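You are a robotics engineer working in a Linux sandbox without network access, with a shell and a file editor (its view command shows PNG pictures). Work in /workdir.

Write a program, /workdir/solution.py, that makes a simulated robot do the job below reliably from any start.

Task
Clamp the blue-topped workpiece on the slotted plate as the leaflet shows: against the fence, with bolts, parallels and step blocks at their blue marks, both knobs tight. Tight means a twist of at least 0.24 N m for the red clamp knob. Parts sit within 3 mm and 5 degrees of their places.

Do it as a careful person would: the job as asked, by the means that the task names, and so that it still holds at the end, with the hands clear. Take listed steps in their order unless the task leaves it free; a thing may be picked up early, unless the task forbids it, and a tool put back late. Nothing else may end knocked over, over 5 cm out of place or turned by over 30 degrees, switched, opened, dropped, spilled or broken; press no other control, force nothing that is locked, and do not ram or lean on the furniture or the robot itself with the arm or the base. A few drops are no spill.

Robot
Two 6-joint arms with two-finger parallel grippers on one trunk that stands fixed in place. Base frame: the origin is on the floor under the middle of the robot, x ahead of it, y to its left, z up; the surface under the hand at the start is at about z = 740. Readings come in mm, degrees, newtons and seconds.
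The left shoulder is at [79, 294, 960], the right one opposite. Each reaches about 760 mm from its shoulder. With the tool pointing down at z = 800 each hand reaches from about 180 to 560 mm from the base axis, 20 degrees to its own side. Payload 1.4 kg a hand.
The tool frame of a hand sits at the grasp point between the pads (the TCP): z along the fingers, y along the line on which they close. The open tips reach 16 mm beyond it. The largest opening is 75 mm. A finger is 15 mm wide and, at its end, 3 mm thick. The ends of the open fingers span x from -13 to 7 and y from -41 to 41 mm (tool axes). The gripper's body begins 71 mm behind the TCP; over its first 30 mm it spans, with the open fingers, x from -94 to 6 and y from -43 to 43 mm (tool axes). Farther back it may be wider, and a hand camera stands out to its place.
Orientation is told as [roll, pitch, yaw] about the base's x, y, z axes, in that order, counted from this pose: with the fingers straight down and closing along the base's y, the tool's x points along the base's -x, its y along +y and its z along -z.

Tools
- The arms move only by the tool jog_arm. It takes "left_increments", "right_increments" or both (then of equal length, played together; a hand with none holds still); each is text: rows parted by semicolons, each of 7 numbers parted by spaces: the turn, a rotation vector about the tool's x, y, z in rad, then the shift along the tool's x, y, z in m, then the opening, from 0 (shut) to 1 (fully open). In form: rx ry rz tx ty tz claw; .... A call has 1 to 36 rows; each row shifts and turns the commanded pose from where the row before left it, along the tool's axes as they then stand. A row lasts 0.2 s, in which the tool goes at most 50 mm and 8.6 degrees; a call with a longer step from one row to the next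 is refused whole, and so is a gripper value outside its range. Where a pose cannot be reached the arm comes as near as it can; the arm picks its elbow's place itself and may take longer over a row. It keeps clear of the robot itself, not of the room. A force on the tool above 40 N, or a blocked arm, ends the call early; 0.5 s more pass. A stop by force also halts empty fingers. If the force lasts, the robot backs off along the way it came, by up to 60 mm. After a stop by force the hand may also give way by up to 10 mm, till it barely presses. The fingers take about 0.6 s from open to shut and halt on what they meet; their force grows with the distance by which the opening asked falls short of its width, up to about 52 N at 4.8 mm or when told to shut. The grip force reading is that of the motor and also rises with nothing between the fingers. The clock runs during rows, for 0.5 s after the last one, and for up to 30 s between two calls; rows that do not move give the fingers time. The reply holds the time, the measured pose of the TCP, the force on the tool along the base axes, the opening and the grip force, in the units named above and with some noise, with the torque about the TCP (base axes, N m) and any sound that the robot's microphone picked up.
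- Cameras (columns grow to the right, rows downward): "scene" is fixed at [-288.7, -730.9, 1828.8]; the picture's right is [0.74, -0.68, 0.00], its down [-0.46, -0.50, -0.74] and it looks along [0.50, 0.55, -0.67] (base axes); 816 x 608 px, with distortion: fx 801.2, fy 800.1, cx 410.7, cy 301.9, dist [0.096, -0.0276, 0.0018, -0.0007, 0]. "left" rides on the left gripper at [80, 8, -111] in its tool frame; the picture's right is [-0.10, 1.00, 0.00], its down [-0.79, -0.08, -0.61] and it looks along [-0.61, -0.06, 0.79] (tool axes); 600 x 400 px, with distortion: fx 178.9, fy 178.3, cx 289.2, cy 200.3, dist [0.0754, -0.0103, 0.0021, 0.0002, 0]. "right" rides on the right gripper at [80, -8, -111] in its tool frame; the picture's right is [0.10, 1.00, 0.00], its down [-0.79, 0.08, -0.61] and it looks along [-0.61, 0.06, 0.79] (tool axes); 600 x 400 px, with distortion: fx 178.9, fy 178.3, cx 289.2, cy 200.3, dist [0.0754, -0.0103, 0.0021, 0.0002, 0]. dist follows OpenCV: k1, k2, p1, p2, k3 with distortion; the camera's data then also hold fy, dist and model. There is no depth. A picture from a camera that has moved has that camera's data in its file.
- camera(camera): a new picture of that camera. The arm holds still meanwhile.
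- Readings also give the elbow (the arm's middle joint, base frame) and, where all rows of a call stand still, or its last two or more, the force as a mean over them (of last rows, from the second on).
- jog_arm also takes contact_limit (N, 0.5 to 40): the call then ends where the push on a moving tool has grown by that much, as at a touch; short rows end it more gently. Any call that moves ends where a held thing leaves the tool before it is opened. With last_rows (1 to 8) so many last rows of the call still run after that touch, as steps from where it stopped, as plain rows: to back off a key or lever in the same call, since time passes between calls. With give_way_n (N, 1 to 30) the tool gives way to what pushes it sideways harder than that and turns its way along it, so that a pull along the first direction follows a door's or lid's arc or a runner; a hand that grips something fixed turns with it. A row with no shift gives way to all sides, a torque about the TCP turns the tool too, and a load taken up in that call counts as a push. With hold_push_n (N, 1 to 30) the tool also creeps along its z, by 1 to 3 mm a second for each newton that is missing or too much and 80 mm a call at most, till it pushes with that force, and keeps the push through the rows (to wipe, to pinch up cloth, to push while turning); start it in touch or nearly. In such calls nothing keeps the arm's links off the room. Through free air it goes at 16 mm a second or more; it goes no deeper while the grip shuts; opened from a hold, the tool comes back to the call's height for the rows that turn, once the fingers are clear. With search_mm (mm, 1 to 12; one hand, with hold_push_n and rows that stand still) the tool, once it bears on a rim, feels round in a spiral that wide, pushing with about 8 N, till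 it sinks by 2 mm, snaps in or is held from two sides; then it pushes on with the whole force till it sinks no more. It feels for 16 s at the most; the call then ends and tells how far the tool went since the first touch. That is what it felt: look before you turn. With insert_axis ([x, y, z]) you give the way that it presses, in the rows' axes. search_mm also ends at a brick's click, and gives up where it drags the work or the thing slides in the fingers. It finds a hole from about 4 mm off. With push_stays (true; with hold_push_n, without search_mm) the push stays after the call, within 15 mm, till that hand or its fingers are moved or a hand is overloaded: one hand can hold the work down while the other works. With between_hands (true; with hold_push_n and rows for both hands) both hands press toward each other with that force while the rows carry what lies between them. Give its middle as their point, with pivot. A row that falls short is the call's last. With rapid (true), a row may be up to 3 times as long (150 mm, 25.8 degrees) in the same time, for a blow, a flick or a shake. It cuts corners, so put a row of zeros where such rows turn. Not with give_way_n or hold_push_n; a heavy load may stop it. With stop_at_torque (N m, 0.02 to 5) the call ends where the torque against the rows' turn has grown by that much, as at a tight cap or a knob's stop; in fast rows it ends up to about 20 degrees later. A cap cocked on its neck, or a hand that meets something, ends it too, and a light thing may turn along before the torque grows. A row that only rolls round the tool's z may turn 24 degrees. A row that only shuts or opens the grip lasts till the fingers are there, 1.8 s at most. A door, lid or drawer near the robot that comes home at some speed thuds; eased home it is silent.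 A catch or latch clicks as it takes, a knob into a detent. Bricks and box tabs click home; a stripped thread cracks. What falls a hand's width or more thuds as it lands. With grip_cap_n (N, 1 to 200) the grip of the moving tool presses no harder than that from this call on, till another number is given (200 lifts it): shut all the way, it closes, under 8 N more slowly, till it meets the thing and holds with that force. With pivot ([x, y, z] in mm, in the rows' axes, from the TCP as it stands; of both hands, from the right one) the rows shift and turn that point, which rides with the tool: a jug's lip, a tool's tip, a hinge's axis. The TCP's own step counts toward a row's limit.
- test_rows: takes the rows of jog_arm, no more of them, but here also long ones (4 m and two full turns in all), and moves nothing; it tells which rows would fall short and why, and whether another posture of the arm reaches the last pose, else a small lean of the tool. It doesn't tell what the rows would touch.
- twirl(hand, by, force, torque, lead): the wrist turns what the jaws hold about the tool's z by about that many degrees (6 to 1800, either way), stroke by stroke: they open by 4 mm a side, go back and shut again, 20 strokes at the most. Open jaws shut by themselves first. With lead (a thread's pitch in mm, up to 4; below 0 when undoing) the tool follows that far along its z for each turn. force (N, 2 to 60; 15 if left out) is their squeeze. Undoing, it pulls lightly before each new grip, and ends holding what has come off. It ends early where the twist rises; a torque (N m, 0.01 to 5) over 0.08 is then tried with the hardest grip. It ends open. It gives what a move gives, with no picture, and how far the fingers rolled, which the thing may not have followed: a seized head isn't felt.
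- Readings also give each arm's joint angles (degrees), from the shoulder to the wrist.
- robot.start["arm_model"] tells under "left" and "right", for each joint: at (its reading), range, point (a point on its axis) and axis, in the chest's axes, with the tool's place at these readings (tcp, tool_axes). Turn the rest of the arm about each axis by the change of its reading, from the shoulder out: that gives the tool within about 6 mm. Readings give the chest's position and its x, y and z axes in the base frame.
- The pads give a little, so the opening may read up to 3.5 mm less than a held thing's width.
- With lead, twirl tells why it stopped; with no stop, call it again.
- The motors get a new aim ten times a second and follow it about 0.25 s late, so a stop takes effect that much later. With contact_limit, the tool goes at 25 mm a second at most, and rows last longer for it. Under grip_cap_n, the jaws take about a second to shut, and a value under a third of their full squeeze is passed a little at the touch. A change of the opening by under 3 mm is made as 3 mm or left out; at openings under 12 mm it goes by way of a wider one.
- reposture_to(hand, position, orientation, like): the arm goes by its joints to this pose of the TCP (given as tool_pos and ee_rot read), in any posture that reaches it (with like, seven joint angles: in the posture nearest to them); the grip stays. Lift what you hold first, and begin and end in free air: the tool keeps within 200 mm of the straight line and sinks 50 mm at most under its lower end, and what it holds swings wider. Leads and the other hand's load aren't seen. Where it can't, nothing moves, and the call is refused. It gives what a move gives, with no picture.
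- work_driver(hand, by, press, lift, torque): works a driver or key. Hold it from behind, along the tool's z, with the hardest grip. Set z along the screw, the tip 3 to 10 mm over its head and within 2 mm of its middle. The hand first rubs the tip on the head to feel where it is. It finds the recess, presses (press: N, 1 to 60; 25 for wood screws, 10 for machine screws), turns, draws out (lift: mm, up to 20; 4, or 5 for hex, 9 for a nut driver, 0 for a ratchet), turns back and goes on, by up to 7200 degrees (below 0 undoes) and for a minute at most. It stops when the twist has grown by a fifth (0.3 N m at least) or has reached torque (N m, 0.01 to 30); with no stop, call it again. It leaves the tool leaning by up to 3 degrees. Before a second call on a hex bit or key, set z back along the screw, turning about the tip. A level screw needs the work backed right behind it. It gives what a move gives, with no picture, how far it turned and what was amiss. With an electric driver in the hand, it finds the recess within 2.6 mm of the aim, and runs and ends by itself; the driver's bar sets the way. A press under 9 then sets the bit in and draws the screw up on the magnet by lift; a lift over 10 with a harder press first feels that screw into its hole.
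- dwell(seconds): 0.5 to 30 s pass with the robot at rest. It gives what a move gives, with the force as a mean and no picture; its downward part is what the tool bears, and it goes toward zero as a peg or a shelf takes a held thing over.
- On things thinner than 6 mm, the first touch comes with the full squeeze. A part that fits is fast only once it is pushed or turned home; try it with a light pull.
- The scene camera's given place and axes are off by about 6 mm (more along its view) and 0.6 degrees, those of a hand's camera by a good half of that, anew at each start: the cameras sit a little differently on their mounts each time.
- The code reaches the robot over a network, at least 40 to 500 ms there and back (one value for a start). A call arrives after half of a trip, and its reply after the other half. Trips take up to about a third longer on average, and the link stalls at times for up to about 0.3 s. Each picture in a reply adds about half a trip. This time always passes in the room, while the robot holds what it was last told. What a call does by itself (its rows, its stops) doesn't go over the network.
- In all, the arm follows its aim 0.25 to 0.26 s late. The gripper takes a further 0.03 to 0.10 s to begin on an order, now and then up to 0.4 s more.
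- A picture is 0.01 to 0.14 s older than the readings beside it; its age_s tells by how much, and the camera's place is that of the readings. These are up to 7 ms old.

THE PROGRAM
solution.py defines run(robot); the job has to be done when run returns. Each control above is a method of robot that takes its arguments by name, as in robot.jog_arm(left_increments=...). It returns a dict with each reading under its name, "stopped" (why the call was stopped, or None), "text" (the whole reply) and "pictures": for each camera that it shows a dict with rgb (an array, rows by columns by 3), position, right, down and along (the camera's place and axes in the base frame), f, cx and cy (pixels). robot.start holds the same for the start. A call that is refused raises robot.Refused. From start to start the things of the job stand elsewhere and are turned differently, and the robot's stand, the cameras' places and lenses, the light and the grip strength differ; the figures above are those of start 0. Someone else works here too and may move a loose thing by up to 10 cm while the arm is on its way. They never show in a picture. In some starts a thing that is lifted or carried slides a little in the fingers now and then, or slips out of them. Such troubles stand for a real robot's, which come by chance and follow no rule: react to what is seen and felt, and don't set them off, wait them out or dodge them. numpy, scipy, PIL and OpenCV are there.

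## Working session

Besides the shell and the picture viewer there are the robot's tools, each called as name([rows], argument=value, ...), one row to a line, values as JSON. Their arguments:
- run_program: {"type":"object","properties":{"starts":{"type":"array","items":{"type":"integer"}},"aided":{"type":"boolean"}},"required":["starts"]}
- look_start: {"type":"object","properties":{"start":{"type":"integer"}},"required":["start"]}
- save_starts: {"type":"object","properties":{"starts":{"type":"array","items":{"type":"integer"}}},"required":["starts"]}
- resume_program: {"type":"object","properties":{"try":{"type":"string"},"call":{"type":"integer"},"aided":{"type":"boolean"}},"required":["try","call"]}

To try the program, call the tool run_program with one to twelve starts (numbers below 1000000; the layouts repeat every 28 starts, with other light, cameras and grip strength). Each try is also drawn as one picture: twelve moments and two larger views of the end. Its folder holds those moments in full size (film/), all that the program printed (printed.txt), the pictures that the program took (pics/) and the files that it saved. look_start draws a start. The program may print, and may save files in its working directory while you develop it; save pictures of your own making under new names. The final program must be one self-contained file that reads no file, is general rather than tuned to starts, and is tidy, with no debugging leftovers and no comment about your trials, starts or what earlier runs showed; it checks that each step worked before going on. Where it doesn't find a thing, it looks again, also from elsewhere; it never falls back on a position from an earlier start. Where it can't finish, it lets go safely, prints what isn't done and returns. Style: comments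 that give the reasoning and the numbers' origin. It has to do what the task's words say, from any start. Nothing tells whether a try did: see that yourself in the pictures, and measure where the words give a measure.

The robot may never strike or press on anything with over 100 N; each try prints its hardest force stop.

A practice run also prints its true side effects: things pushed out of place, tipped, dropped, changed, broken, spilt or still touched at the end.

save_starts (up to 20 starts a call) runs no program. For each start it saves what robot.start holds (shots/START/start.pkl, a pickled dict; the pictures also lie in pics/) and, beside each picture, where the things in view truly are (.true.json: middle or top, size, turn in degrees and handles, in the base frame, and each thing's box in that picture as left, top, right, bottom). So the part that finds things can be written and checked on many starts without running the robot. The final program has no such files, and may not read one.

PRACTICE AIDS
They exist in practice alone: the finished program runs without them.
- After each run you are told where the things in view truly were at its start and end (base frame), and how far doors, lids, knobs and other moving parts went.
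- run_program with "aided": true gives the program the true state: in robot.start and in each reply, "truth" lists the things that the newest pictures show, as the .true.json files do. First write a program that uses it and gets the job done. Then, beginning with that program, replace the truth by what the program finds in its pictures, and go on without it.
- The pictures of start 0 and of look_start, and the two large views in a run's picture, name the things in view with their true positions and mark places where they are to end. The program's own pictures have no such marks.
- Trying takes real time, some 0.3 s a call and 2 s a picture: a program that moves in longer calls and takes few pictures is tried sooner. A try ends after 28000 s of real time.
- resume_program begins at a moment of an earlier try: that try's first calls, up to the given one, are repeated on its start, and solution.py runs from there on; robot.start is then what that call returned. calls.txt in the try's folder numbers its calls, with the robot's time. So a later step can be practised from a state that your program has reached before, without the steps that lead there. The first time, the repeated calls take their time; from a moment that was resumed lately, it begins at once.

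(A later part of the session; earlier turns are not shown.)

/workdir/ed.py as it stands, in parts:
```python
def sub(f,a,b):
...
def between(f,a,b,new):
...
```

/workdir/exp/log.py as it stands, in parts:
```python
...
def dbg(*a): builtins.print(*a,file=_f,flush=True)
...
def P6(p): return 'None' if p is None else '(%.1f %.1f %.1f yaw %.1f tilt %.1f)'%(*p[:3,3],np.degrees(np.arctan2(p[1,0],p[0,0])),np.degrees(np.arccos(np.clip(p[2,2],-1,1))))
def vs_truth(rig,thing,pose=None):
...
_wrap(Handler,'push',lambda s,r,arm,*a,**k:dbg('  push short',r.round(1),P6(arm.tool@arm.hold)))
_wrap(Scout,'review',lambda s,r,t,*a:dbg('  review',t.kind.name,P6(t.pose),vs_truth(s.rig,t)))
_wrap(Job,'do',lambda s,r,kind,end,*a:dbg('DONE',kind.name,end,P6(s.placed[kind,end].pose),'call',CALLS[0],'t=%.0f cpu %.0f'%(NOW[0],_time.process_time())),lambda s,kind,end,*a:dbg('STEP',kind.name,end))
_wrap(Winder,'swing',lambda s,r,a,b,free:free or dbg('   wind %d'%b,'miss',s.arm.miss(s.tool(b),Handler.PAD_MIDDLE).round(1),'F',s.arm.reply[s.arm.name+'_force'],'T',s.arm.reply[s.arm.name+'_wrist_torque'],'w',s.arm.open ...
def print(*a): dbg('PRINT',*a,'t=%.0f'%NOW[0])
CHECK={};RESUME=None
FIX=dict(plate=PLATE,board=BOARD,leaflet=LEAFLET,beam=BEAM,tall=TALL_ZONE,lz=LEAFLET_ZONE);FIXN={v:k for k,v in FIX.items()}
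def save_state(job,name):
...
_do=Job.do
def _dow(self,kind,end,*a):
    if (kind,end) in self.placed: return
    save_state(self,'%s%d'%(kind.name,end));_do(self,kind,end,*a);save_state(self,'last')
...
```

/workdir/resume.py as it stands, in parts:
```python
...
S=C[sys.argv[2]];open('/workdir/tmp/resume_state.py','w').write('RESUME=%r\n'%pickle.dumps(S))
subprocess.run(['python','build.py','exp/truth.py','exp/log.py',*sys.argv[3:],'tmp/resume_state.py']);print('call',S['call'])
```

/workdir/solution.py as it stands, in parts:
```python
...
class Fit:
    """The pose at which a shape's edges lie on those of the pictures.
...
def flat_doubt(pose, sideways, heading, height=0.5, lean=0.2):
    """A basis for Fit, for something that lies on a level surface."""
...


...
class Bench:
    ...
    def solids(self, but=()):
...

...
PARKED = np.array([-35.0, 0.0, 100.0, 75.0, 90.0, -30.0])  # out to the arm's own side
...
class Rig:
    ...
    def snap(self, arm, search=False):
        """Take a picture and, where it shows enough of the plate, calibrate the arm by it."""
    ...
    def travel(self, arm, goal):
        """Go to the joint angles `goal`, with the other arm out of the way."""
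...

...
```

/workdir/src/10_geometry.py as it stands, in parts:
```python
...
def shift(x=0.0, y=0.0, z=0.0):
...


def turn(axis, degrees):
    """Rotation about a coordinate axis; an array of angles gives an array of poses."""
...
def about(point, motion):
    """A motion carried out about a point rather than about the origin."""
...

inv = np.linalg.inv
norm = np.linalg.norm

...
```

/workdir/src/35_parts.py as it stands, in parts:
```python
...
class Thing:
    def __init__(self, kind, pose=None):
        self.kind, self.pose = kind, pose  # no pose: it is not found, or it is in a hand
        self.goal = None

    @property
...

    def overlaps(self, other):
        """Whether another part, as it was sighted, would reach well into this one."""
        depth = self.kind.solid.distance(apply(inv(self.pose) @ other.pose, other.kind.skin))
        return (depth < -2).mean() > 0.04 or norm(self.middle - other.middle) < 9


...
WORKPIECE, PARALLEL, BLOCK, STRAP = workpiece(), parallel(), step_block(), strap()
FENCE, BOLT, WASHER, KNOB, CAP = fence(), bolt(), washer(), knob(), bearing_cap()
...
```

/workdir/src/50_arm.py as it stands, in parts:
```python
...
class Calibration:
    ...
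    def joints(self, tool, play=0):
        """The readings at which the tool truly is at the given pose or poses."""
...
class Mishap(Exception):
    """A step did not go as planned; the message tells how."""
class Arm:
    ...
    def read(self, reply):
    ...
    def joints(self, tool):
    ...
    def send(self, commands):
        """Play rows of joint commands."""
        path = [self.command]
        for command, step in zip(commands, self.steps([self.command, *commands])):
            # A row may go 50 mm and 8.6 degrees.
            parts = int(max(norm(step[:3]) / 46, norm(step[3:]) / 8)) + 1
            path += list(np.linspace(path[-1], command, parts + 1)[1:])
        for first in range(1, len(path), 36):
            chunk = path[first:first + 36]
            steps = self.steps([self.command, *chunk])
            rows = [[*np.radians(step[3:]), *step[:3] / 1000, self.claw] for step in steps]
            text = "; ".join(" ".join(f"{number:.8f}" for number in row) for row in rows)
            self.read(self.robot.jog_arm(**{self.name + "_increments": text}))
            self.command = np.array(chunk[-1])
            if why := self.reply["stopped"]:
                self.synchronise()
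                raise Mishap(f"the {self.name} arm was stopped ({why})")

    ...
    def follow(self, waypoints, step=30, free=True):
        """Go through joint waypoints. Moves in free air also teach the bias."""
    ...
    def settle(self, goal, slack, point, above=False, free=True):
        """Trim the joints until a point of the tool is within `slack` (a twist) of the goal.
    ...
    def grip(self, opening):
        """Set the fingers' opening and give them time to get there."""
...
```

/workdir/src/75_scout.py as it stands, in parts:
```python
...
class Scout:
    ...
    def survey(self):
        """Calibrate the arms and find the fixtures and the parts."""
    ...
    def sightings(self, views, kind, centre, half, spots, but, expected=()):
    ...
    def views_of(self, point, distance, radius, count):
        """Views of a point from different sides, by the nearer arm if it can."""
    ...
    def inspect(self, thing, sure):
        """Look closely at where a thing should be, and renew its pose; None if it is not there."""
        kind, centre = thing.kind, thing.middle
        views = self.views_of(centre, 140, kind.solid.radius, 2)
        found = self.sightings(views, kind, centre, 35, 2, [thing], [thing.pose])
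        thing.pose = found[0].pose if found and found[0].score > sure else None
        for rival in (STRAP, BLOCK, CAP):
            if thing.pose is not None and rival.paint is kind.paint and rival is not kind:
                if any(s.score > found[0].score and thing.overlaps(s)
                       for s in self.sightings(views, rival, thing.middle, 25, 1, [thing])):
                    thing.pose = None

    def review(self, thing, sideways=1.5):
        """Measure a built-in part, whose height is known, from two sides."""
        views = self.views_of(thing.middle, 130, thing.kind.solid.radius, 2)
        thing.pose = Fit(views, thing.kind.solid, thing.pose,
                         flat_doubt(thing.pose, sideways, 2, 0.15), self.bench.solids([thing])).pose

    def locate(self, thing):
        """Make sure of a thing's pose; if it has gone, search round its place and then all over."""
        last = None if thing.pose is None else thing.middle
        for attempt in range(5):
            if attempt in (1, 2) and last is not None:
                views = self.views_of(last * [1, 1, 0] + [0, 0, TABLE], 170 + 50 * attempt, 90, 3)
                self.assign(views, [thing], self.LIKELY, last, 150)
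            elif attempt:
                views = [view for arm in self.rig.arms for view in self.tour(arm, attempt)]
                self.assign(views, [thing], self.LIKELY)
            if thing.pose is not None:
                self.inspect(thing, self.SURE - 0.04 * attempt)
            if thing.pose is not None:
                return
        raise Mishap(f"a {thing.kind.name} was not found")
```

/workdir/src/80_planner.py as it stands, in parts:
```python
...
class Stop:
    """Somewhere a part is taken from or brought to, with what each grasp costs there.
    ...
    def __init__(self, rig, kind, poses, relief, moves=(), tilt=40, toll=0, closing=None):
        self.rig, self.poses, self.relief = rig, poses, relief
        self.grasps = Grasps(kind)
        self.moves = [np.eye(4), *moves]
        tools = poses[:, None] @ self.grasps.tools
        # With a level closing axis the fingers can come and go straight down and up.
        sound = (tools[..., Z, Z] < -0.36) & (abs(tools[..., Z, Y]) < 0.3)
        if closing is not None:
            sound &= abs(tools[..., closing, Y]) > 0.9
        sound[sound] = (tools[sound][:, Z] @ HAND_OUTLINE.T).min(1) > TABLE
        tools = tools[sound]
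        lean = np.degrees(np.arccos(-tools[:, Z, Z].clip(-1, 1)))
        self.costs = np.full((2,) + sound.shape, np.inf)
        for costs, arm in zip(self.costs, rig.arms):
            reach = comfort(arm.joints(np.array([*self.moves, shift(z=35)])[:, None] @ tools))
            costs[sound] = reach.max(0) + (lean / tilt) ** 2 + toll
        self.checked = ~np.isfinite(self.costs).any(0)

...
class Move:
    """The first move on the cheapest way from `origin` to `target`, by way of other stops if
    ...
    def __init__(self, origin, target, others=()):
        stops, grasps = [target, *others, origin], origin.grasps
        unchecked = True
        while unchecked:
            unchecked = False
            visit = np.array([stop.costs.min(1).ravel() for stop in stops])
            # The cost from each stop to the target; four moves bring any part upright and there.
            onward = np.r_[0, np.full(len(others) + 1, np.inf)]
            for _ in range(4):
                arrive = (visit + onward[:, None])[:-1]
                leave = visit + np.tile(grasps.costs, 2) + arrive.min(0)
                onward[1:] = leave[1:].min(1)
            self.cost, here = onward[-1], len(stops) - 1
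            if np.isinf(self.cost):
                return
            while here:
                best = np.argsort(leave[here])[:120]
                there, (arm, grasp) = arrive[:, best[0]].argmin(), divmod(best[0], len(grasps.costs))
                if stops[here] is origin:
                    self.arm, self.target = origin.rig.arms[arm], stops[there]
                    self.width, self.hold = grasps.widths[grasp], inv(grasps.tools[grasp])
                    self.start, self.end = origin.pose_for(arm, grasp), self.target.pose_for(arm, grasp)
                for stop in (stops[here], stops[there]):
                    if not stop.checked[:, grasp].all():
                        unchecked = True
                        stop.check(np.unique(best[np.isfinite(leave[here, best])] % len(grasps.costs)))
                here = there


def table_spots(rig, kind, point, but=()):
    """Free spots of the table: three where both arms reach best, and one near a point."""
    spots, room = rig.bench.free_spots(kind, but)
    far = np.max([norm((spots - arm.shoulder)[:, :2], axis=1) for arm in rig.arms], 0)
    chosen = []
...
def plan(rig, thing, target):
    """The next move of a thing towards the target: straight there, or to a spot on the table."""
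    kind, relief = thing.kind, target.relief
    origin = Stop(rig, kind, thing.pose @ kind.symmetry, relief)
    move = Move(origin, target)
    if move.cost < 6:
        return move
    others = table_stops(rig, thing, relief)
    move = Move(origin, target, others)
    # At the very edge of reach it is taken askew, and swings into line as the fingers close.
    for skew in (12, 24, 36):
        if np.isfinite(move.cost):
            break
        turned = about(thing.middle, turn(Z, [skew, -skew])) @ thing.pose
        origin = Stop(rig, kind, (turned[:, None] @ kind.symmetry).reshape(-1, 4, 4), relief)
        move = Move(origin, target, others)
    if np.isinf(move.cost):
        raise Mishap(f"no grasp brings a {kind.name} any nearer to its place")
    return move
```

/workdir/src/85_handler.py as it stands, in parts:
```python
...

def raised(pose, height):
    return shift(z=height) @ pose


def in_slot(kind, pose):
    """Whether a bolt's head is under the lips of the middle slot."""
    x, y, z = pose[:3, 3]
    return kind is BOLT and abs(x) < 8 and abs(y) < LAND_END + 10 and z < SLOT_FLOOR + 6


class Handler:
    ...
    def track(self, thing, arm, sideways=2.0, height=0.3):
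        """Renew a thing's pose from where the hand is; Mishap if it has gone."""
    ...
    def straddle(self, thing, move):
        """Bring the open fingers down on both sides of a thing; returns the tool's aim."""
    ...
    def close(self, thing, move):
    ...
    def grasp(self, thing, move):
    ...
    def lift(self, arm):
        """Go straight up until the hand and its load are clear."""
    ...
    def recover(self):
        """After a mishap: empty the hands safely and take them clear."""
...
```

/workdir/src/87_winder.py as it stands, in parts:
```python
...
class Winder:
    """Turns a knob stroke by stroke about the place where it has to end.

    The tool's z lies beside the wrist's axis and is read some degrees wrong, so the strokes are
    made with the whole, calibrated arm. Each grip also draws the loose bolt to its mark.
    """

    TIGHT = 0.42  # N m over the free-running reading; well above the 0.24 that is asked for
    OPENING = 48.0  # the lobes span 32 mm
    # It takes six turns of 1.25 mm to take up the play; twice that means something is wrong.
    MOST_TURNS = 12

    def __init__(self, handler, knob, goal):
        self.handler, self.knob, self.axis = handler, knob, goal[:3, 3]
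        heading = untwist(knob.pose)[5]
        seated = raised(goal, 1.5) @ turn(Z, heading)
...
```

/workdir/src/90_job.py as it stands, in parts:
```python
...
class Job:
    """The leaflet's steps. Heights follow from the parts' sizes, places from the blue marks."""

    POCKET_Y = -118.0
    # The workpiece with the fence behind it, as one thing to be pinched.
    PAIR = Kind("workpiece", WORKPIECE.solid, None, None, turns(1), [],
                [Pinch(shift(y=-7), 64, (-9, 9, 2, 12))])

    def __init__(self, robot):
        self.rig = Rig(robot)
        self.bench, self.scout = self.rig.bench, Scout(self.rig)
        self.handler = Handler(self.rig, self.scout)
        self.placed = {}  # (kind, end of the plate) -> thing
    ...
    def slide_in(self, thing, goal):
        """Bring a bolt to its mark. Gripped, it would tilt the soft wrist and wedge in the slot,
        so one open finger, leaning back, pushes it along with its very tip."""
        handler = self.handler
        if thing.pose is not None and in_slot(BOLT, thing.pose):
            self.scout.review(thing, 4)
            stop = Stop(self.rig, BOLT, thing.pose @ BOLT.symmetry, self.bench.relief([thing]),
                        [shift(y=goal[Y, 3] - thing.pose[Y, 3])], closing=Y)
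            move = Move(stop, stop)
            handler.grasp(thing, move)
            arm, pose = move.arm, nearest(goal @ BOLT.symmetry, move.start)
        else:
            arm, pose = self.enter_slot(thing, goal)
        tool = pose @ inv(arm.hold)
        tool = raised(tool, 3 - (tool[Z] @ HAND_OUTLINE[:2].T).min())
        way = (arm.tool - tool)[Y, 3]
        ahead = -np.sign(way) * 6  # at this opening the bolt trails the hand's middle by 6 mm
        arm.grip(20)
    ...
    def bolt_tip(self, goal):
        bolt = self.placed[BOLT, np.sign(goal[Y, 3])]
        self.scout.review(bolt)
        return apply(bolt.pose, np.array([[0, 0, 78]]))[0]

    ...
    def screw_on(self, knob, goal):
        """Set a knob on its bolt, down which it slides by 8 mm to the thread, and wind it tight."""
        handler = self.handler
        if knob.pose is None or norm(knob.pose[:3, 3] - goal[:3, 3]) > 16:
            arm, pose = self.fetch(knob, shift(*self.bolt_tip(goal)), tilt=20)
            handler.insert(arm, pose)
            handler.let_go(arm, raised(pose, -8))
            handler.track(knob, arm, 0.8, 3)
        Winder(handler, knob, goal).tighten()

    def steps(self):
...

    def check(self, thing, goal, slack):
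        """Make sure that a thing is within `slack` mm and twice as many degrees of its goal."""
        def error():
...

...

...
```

```bash
cd /workdir; cat > /tmp/e1.py <<'E'
from ed import *
between('src/87_winder.py','    TIGHT = 0.42',None,'''    # In N m over the free-running reading. The first is half as much again as is asked for; a
    # weak grip slips on the lobes before that, and then a lasting twist of the second will do.
    TIGHT, FIRM = 0.37, 0.28
    OPENING = 48.0  # the lobes span 32 mm
    PITCH = 1.25
    MOST_TURNS = 12  # five take up the play; many more mean that something is wrong

    def __init__(self, handler, knob, goal):
        self.handler, self.knob, self.axis = handler, knob, goal[:3, 3]
        seated = raised(goal, 1.5) @ turn(Z, heading_of(knob.pose))
        relief, options = handler.bench.relief([knob]), []
        for stroke in (180, 135, 90, 45):  # the lobes repeat every 45 degrees
            moves = [about(self.axis, turn(Z, -angle)) for angle in range(45, stroke + 1, 45)]
            for closing, toll in ((Y, 0), (None, 1.5)):
                stop = Stop(handler.rig, KNOB, seated @ KNOB.symmetry, relief, moves, 15, toll, closing)
                move = Move(stop, stop)
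                options.append((move.cost + 300 / stroke, stroke, move))
        _, self.stroke, self.move = min(options, key=lambda option: option[0])
        self.arm, self.home = self.move.feasible().arm, self.move.start @ inv(self.move.hold)
        self.idle = {}  # for each angle of the stroke the least torque: the arm's own friction
        self.step, self.firm_steps = 45, 0

    def tool(self, angle):
        return about(self.axis, turn(Z, -angle)) @ self.home

    def swing(self, start, end, free):
        angles = np.linspace(start, end, int(np.ceil(abs(end - start) / 7.5)) + 1)[1:]
        self.arm.follow(self.arm.joints(self.tool(angles)), 40, free)

    def twist_felt(self, angle):
        torque = self.arm.reply[self.arm.name + "_wrist_torque"][Z]
        mark = np.ceil(angle / 45)
        self.idle[mark] = min(self.idle.get(mark, 0.15), max(torque, 0.06))
        return torque - self.idle[mark]

    def wind(self):
        """One stroke; returns whether the knob is tight."""
        angle, knob = 0, self.knob
        while angle < self.stroke:
            step = min(self.step, self.stroke - angle)
            self.swing(angle, angle + step, free=False)
            angle += step
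            knob.pose = knob.pose @ turn(Z, -step)
            knob.pose[Z, 3] = max(knob.pose[Z, 3] - self.PITCH * step / 360, self.axis[Z])
            felt = self.twist_felt(angle)
            self.firm_steps += felt > self.FIRM
            if felt > self.TIGHT or self.firm_steps > 9:
                return True
            if felt > 0.15:  # it grows by about 0.15 N m in 45 degrees
                self.step = 15
        return False

    def tighten(self):
        handler, arm, knob = self.handler, self.arm, self.knob
        handler.straddle(knob, self.move)
        for _ in range(self.MOST_TURNS * 360 // self.stroke):
            arm.settle(self.home, [0.9, 0.9, 2, 1.5, 1.5, 3], handler.PAD_MIDDLE)
            handler.close(knob, self.move)
            tight = self.wind()
            knob.pose = shift(*self.axis[:2], knob.pose[Z, 3]) @ turn(Z, heading_of(arm.tool @ self.move.hold))
            arm.grip(self.OPENING)
            if tight:
                break
            self.swing(self.stroke, 0, free=True)
            handler.rig.snap(arm)
        else:
            raise Mishap("a knob does not get tight")
        handler.lift(arm)
        handler.scout.review([knob], height=1.5)
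''')
sub('src/87_winder.py','''            knob.pose = knob.pose @ turn(Z, -step)
            knob.pose[Z, 3] = max(knob.pose[Z, 3] - self.PITCH * step / 360, self.axis[Z])
''','')
sub('src/87_winder.py','        angle, knob = 0, self.knob\n','        angle = 0\n')
sub('src/87_winder.py','''            knob.pose = shift(*self.axis[:2], knob.pose[Z, 3]) @ turn(Z, heading_of(arm.tool @ self.move.hold))
''','''            height = max(knob.pose[Z, 3] - self.PITCH * self.stroke / 360, self.axis[Z])
            knob.pose = shift(*self.axis[:2], height) @ turn(Z, heading_of(arm.tool @ self.move.hold))
''')
sub('src/87_winder.py','Each grip also draws the loose bolt to its mark.','A grip that closes along the slot also draws the loose\n    bolt back to its mark.')
sub('src/10_geometry.py','''inv = np.linalg.inv
''','''def raised(pose, height):
    return shift(z=height) @ pose


def heading_of(pose):
    return np.degrees(np.arctan2(pose[Y, X], pose[X, X]))


inv = np.linalg.inv
''')
sub('src/85_handler.py','''def raised(pose, height):
    return shift(z=height) @ pose


''','')
sub('src/80_planner.py','''                here = there
''','''                here = there

    def feasible(self):
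        if np.isinf(self.cost):
            raise Mishap(f"neither arm has a way to take a {self.kind.name} as it is needed")
        return self
''')
sub('src/80_planner.py','''        stops, grasps = [target, *others, origin], origin.grasps
''','''        stops, grasps, self.kind = [target, *others, origin], origin.grasps, origin.kind
''')
sub('src/80_planner.py','''        self.rig, self.poses, self.relief = rig, poses, relief
''','''        self.rig, self.kind, self.poses, self.relief = rig, kind, poses, relief
''')
sub('src/80_planner.py','''    if np.isinf(move.cost):
        raise Mishap(f"no grasp brings a {kind.name} any nearer to its place")
    return move''','''    return move.feasible()''')
between('src/75_scout.py','    def review(','    def locate(','''    def review(self, things, sideways=1.5, height=0.15):
        """Measure built-in parts, whose height is known, from two sides."""
        middle = np.mean([thing.middle for thing in things], 0)
        radius = max(norm(thing.middle - middle) + thing.kind.solid.radius for thing in things)
        views = self.views_of(middle, max(130, 2.5 * radius), radius, 2)
        for thing in things:
            basis = flat_doubt(thing.pose, sideways, 2, height)
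            thing.pose = Fit(views, thing.kind.solid, thing.pose, basis, self.bench.solids([thing])).pose

''')
sub('src/75_scout.py','''        found = self.sightings(views, kind, centre, 35, 2, [thing], [thing.pose])
''','''        expected = [thing.pose, thing.goal] if thing.near_goal() else [thing.pose]
        found = self.sightings(views, kind, centre, 35, 2, [thing], expected)
''')
sub('src/35_parts.py','''    def overlaps(self, other):''','''    def near_goal(self):
        return (self.pose is not None and self.goal is not None
                and norm((self.middle - self.kind.middle(self.goal))[:2]) < 15)

    def error(self):
        """How far it is off its goal, in mm or in twice as many degrees."""
        gap = self.kind.gap(self.pose, self.goal)
        return max(norm(gap[:3]), norm(gap[3:]) / 2)

    def overlaps(self, other):''')
sub('src/35_parts.py','''        self.goal = None
''','''        self.goal = None  # where it is to be built in, once that is settled
''')
sub('src/50_arm.py','''            self.read(self.robot.jog_arm(**{self.name + "_increments": text}))
''','''            try:
                self.read(self.robot.jog_arm(**{self.name + "_increments": text}))
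            except self.robot.Refused as refusal:
                raise Mishap(f"a move of the {self.name} arm was refused") from refusal
''')
J='src/90_job.py'
sub(J,'''    POCKET_Y = -118.0
''','')
sub(J,'self.scout.review(thing, 4)','self.scout.review([thing], 4)')
sub(J,'''            move = Move(stop, stop)
            handler.grasp(thing, move)''','''            move = Move(stop, stop).feasible()
            handler.grasp(thing, move)''')
sub(J,'''        move = Move(stop, stop)
        handler.straddle''','''        move = Move(stop, stop).feasible()
        handler.straddle''')
sub(J,'self.scout.review(bolt)','self.scout.review([bolt])')
sub(J,'''        if knob.pose is None or norm(knob.pose[:3, 3] - goal[:3, 3]) > 16:
''','''        if not knob.near_goal():
''')
sub(J,'handler.track(knob, arm, 0.8, 3)','handler.track(knob, arm, 0.8, 0.5)')
between(J,'    def check(self',None,'''    def is_done(self, thing, slack):
        """Whether a thing that was let go in a mishap has come to rest in its place anyway."""
        if thing.kind in (WORKPIECE, KNOB) or not thing.near_goal():
            return False  # these two take more than placing
        self.scout.locate(thing)
        return thing.error() < slack

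    def do(self, kind, end, goal, skill):
        """Carry out one step, and again after a mishap, each time with a little more slack."""
        free = [t for t in self.bench.things if t.kind is kind and t not in self.placed.values()]
        thing = min(free, key=lambda t: np.inf if t.pose is None else norm(t.middle - goal[:3, 3]))
        thing.goal = goal
        for attempt, slack in enumerate(self.SLACKS):
            try:
                if attempt:
                    self.handler.recover()
                if not (attempt and self.is_done(thing, slack)):
                    skill(thing, goal)
                if thing.error() > 1.2:
                    self.scout.review([thing])
                if thing.error() > slack:
                    raise Mishap(f"a {kind.name} is {thing.error():.1f} mm off its place")
                self.placed[kind, end] = thing
                return
            except Mishap as mishap:
                print(f"Mishap: {mishap}.")
        raise Mishap(f"a {kind.name} could not be put in its place")

    def inspect(self):
        """Measure the clamp once more, since tightening may have shifted something."""
        for side in (-1, 1):
            self.scout.review([thing for (kind, end), thing in self.placed.items()
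                               if end * side >= 0 and kind in (WORKPIECE, BLOCK, STRAP, KNOB)])

    def report(self):
        faults = [f"{thing.kind.name} not placed" if thing not in self.placed.values()
                  else f"{thing.kind.name} {thing.error():.1f} mm off" for thing in self.bench.things
                  if thing not in self.placed.values() or thing.error() > 3]
        print("Not done: " + ", ".join(faults) + "." if faults else "The workpiece is clamped.")

    def run(self):
        try:
            self.scout.survey()
            for step in self.steps():
                self.do(*step)
            self.inspect()
        except Mishap as mishap:
            print(f"Stopping: {mishap}.")
        self.handler.withdraw()
        self.report()


def run(robot):
    Job(robot).run()
''')
sub(J,'''    # The workpiece with the fence''','''    SLACKS = (1.8, 2.0, 2.2, 2.4, 2.5, 2.6)  # mm; the task allows 3, and measuring errs by 0.5
    # The workpiece with the fence''')
open('/workdir/src/85_handler.py','a').write('''
    def withdraw(self):
        """End with empty hands, well clear of the work."""
        for _ in range(3):
            with contextlib.suppress(Mishap):
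                self.recover()
                for arm in self.rig.arms:
                    self.rig.travel(arm, PARKED)
                return
''')
sub('exp/log.py',"""lambda s,r,t,*a:dbg('  review',t.kind.name,P6(t.pose),vs_truth(s.rig,t)))""","""lambda s,r,T,*a,**k:[dbg('  review',t.kind.name,P6(t.pose),vs_truth(s.rig,t)) for t in T])""")
sub('exp/log.py',"""def _dow(self,kind,end,*a):
    if (kind,end) in self.placed: return""","""def _dow(self,kind,end,*a):
    if (kind,end) in self.placed: self.placed[kind,end].goal=a[0];return""")
sub('exp/log.py',"def print(*a): dbg('PRINT',*a,'t=%.0f'%NOW[0])","def print(*a):\n    dbg('PRINT',*a,'t=%.0f'%NOW[0])\n    if not a[0].startswith('Mishap'): builtins.print(*a)")
E
python /tmp/e1.py 2>&1 || (cp /tmp/e1.py tmp/e1.py; python - < tmp/e1.py); python build.py exp/truth.py exp/log.py; python -c "import solution"; python -m pyflakes solution.py 2>/dev/null | head
```

```text
(no output)
```

```bash
cd /workdir; grep -c "def withdraw" src/85_handler.py; grep -n "SLACKS" src/90_job.py; grep -n "feasible" src/*.py; tail -5 solution.py
```

```text
1
17:    SLACKS = (1.8, 2.0, 2.2, 2.4, 2.5, 2.6)  # mm; the task allows 3, and measuring errs by 0.5
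177:        for attempt, slack in enumerate(self.SLACKS):
src/80_planner.py:126:    def feasible(self):
src/80_planner.py:173:    return move.feasible()
src/87_winder.py:31:        self.arm, self.home = self.move.feasible().arm, self.move.start @ inv(self.move.hold)
src/90_job.py:66:            move = Move(stop, stop).feasible()
src/90_job.py:106:        move = Move(stop, stop).feasible()
    job=Job(Spy(robot))
    if RESUME: load_state(job,pickle.loads(RESUME));job.scout.survey=lambda:None
    try: job.run()
    except Exception: dbg(traceback.format_exc());builtins.print(traceback.format_exc()[-100:])
    finally: dump(q=np.array(LOGQ))
```

run_program(starts=[7,3,12,16], aided=true)

```text
start 7: the program ran to its end; ended at 1806 s after 1167 calls; force stops 0; side effects: none; picture: runs/025_start7/film.png
truly, at the start (base frame, mm): stop fence middle [455.0, -243.0, 767.0], turned 92.0 degrees; blue-topped workpiece middle [246.0, 243.0, 750.0], turned 174.0 degrees; slot bolt middle [510.0, -238.0, 787.0], turned -90.0 degrees; short parallel middle [317.0, 170.0, 748.0], turned -45.0 degrees; tall step block middle [584.0, 229.0, 762.0], turned -43.0 degrees; strap clamp middle [341.0, 316.0, 745.0], turned 37.0 degrees; thick washer middle [360.0, -238.0, 759.0], turned -90.0 degrees; slot bolt middle [510.0, -306.0, 787.0], turned -90.0 degrees; short parallel middle [350.0, 257.0, 748.0], turned -91.0 degrees; tall step block middle [579.0, 296.0, 762.0], turned 6.0 degrees; strap clamp middle [500.0, 218.0, 745.0], turned 113.0 degrees; thick washer middle [360.0, -306.0, 759.0], turned -90.0 degrees; red clamp knob middle [254.0, -113.0, 750.0], turned 171.0 degrees; red clamp knob middle [268.0, -348.0, 750.0], turned 118.0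 degrees; clamping kit board middle [400.0, -272.0, 752.0], turned -90.0 degrees; bearing cap middle [330.0, -405.0, 746.0], turned 0.0 degrees
truly, at the end (base frame, mm): stop fence middle [432.0, -10.0, 779.0], turned 90.0 degrees; blue-topped workpiece middle [400.0, -10.0, 796.0], turned 90.0 degrees; slot bolt middle [401.0, 33.0, 795.0], turned -90.0 degrees; short parallel middle [389.0, -29.0, 778.0], turned -90.0 degrees; tall step block middle [400.0, -88.0, 792.0], turned -89.0 degrees; strap clamp middle [400.0, 46.0, 811.0], turned 90.0 degrees; thick washer middle [400.0, -54.0, 818.0], turned -90.0 degrees; slot bolt middle [400.0, -54.0, 795.0], turned -90.0 degrees; short parallel middle [390.0, 10.0, 778.0], turned -90.0 degrees; tall step block middle [401.0, 69.0, 792.0], turned 90.0 degrees; strap clamp middle [400.0, -64.0, 811.0], turned -90.0 degrees; thick washer middle [382.0, -377.0, 742.0], turned -76.0 degrees; red clamp knob middle [254.0, -113.0, 750.0], turned 171.0 degrees; red clamp knob middle [268.0, -348.0, 750.0], turned 118.0 degrees; short gib strip middle [273.0, -536.0, 751.0], turned 0.0 degrees; long gib strip middle [323.0, -548.0, 751.0], turned 0.0 degrees
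Stopping: a washer could not be put in its place.
Not done: washer not placed, knob not placed, knob not placed.

start 3: the program ran to its end; ended at 1539 s after 936 calls; force stops 0; side effects: none; picture: runs/025_start3/film.png
truly, at the start (base frame, mm): stop fence middle [531.0, -80.0, 759.0], turned 153.0 degrees; blue-topped workpiece middle [262.0, 272.0, 750.0], turned -30.0 degrees; slot bolt middle [517.0, -248.0, 787.0], turned -86.0 degrees; short parallel middle [275.0, 88.0, 748.0], turned -17.0 degrees; tall step block middle [497.0, 155.0, 762.0], turned 91.0 degrees; strap clamp middle [429.0, 250.0, 745.0], turned -95.0 degrees; thick washer middle [367.0, -257.0, 759.0], turned -86.0 degrees; slot bolt middle [521.0, -316.0, 787.0], turned -86.0 degrees; short parallel middle [353.0, 219.0, 748.0], turned -7.0 degrees; tall step block middle [645.0, 259.0, 762.0], turned -64.0 degrees; strap clamp middle [578.0, 231.0, 745.0], turned -60.0 degrees; thick washer middle [371.0, -325.0, 759.0], turned -86.0 degrees; red clamp knob middle [292.0, -193.0, 750.0], turned -67.0 degrees; red clamp knob middle [223.0, -346.0, 750.0], turned -57.0 degrees; clamping kit board middle [409.0, -289.0, 752.0], turned -86.0 degrees; bearing cap middle [330.0, -405.0, 746.0], turned 0.0 degrees
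truly, at the end (base frame, mm): stop fence middle [432.0, -10.0, 779.0], turned 90.0 degrees; blue-topped workpiece middle [400.0, -11.0, 796.0], turned -90.0 degrees; slot bolt middle [400.0, 34.0, 795.0], turned -90.0 degrees; short parallel middle [390.0, -29.0, 778.0], turned -90.0 degrees; tall step block middle [399.0, -87.0, 792.0], turned -90.0 degrees; strap clamp middle [400.0, -64.0, 811.0], turned -89.0 degrees; thick washer middle [400.0, -53.0, 818.0], turned -81.0 degrees; slot bolt middle [400.0, -52.0, 795.0], turned -89.0 degrees; short parallel middle [387.0, 10.0, 778.0], turned 91.0 degrees; tall step block middle [400.0, 69.0, 792.0], turned 91.0 degrees; strap clamp middle [400.0, 44.0, 811.0], turned 90.0 degrees; thick washer middle [400.0, 33.0, 818.0], turned -1.0 degrees; red clamp knob middle [292.0, -193.0, 750.0], turned -67.0 degrees; red clamp knob middle [223.0, -346.0, 750.0], turned -57.0 degrees; short gib strip middle [273.0, -536.0, 751.0], turned 0.0 degrees; bearing cap middle [330.0, -405.0, 746.0], turned 0.0 degrees
Stopping: a knob could not be put in its place.
Not done: knob not placed, knob not placed.

start 12: the program ran to its end; ended at 1221 s after 700 calls; force stops 0; side effects: mt step0 is still touched; picture: runs/025_start12/film.png
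truly, at the start (base frame, mm): stop fence middle [568.0, -364.0, 755.0], turned -96.0 degrees; blue-topped workpiece middle [362.0, 228.0, 750.0], turned -158.0 degrees; slot bolt middle [610.0, -288.0, 787.0], turned -90.0 degrees; short parallel middle [398.0, 134.0, 748.0], turned 131.0 degrees; tall step block middle [623.0, -27.0, 762.0], turned 97.0 degrees; strap clamp middle [501.0, 152.0, 745.0], turned 168.0 degrees; thick washer middle [460.0, -288.0, 759.0], turned -90.0 degrees; slot bolt middle [610.0, -356.0, 787.0], turned -90.0 degrees; short parallel middle [621.0, 98.0, 748.0], turned -75.0 degrees; tall step block middle [674.0, 197.0, 762.0], turned 140.0 degrees; strap clamp middle [602.0, 207.0, 745.0], turned -94.0 degrees; red clamp knob middle [402.0, -221.0, 750.0], turned -112.0 degrees; red clamp knob middle [361.0, -462.0, 750.0], turned 50.0 degrees; float bowl middle [260.0, 615.0, 766.0], turned 0.0 degrees; red sealing washer middle [330.0, 615.0, 758.0], turned 0.0 degrees; clamping kit board middle [500.0, -322.0, 752.0], turned -90.0 degrees
truly, at the end (base frame, mm): blue-topped workpiece middle [501.0, -55.0, 796.0], turned -90.0 degrees; slot bolt middle [500.0, -14.0, 795.0], turned -90.0 degrees; short parallel middle [489.0, -39.0, 778.0], turned 88.0 degrees; tall step block middle [453.0, -25.0, 822.0], turned -36.0 degrees; strap clamp middle [501.0, 152.0, 745.0], turned 168.0 degrees; thick washer middle [460.0, -288.0, 759.0], turned -90.0 degrees; slot bolt middle [500.0, -104.0, 795.0], turned -93.0 degrees; short parallel middle [487.0, -81.0, 778.0], turned -90.0 degrees; tall step block middle [674.0, 197.0, 762.0], turned 140.0 degrees; strap clamp middle [602.0, 207.0, 745.0], turned -94.0 degrees; thick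 washer middle [460.0, -356.0, 759.0], turned -90.0 degrees; red clamp knob middle [402.0, -221.0, 750.0], turned -112.0 degrees; red clamp knob middle [361.0, -462.0, 750.0], turned 50.0 degrees; float bowl middle [260.0, 615.0, 766.0], turned 0.0 degrees; carburetor parts board middle [315.0, 615.0, 752.0], turned 0.0 degrees; clamping kit board middle [500.0, -322.0, 752.0], turned -90.0 degrees
Stopping: a step block could not be put in its place.
Not done: step block not placed, step block not placed, strap not placed, strap not placed, washer not placed, washer not placed, knob not placed, knob not placed.

start 16: the program ran to its end; ended at 1043 s after 553 calls; force stops 0; side effects: mt step1 is still touched; picture: runs/025_start16/film.png
truly, at the start (base frame, mm): stop fence middle [524.0, -359.0, 759.0], turned 150.0 degrees; blue-topped workpiece middle [347.0, 264.0, 750.0], turned -87.0 degrees; slot bolt middle [604.0, -225.0, 787.0], turned -95.0 degrees; short parallel middle [388.0, 133.0, 748.0], turned -66.0 degrees; tall step block middle [617.0, 113.0, 762.0], turned 107.0 degrees; strap clamp middle [542.0, 223.0, 745.0], turned -90.0 degrees; thick washer middle [455.0, -211.0, 759.0], turned -95.0 degrees; slot bolt middle [599.0, -292.0, 787.0], turned -95.0 degrees; short parallel middle [454.0, 231.0, 748.0], turned -92.0 degrees; tall step block middle [711.0, 261.0, 762.0], turned 53.0 degrees; strap clamp middle [603.0, 226.0, 745.0], turned -88.0 degrees; thick washer middle [449.0, -279.0, 759.0], turned -95.0 degrees; red clamp knob middle [409.0, -225.0, 758.0], turned 113.0 degrees; red clamp knob middle [349.0, -413.0, 752.0], turned -19.0 degrees; float bowl middle [260.0, 665.0, 766.0], turned 0.0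 degrees; red sealing washer middle [330.0, 665.0, 758.0], turned 0.0 degrees
truly, at the end (base frame, mm): stop fence middle [532.0, -10.0, 779.0], turned 90.0 degrees; blue-topped workpiece middle [500.0, -10.0, 796.0], turned -90.0 degrees; slot bolt middle [500.0, 33.0, 795.0], turned -91.0 degrees; short parallel middle [489.0, -30.0, 778.0], turned -90.0 degrees; tall step block middle [502.0, -88.0, 792.0], turned -90.0 degrees; strap clamp middle [542.0, 223.0, 745.0], turned -90.0 degrees; thick washer middle [454.0, -211.0, 759.0], turned -95.0 degrees; slot bolt middle [500.0, -54.0, 795.0], turned -91.0 degrees; short parallel middle [489.0, 10.0, 778.0], turned -90.0 degrees; tall step block middle [406.0, -73.0, 800.0], turned 62.0 degrees; strap clamp middle [603.0, 226.0, 745.0], turned -88.0 degrees; thick washer middle [448.0, -279.0, 759.0], turned -95.0 degrees; red clamp knob middle [407.0, -225.0, 758.0], turned 113.0 degrees; red clamp knob middle [349.0, -413.0, 752.0], turned -19.0 degrees; clamping kit board middle [491.0, -249.0, 752.0], turned -95.0 degrees; bearing cap middle [378.0, -439.0, 746.0], turned -33.0 degrees
Stopping: a step block could not be put in its place.
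Not done: step block not placed, strap not placed, strap not placed, washer not placed, washer not placed, knob not placed, knob not placed.
```

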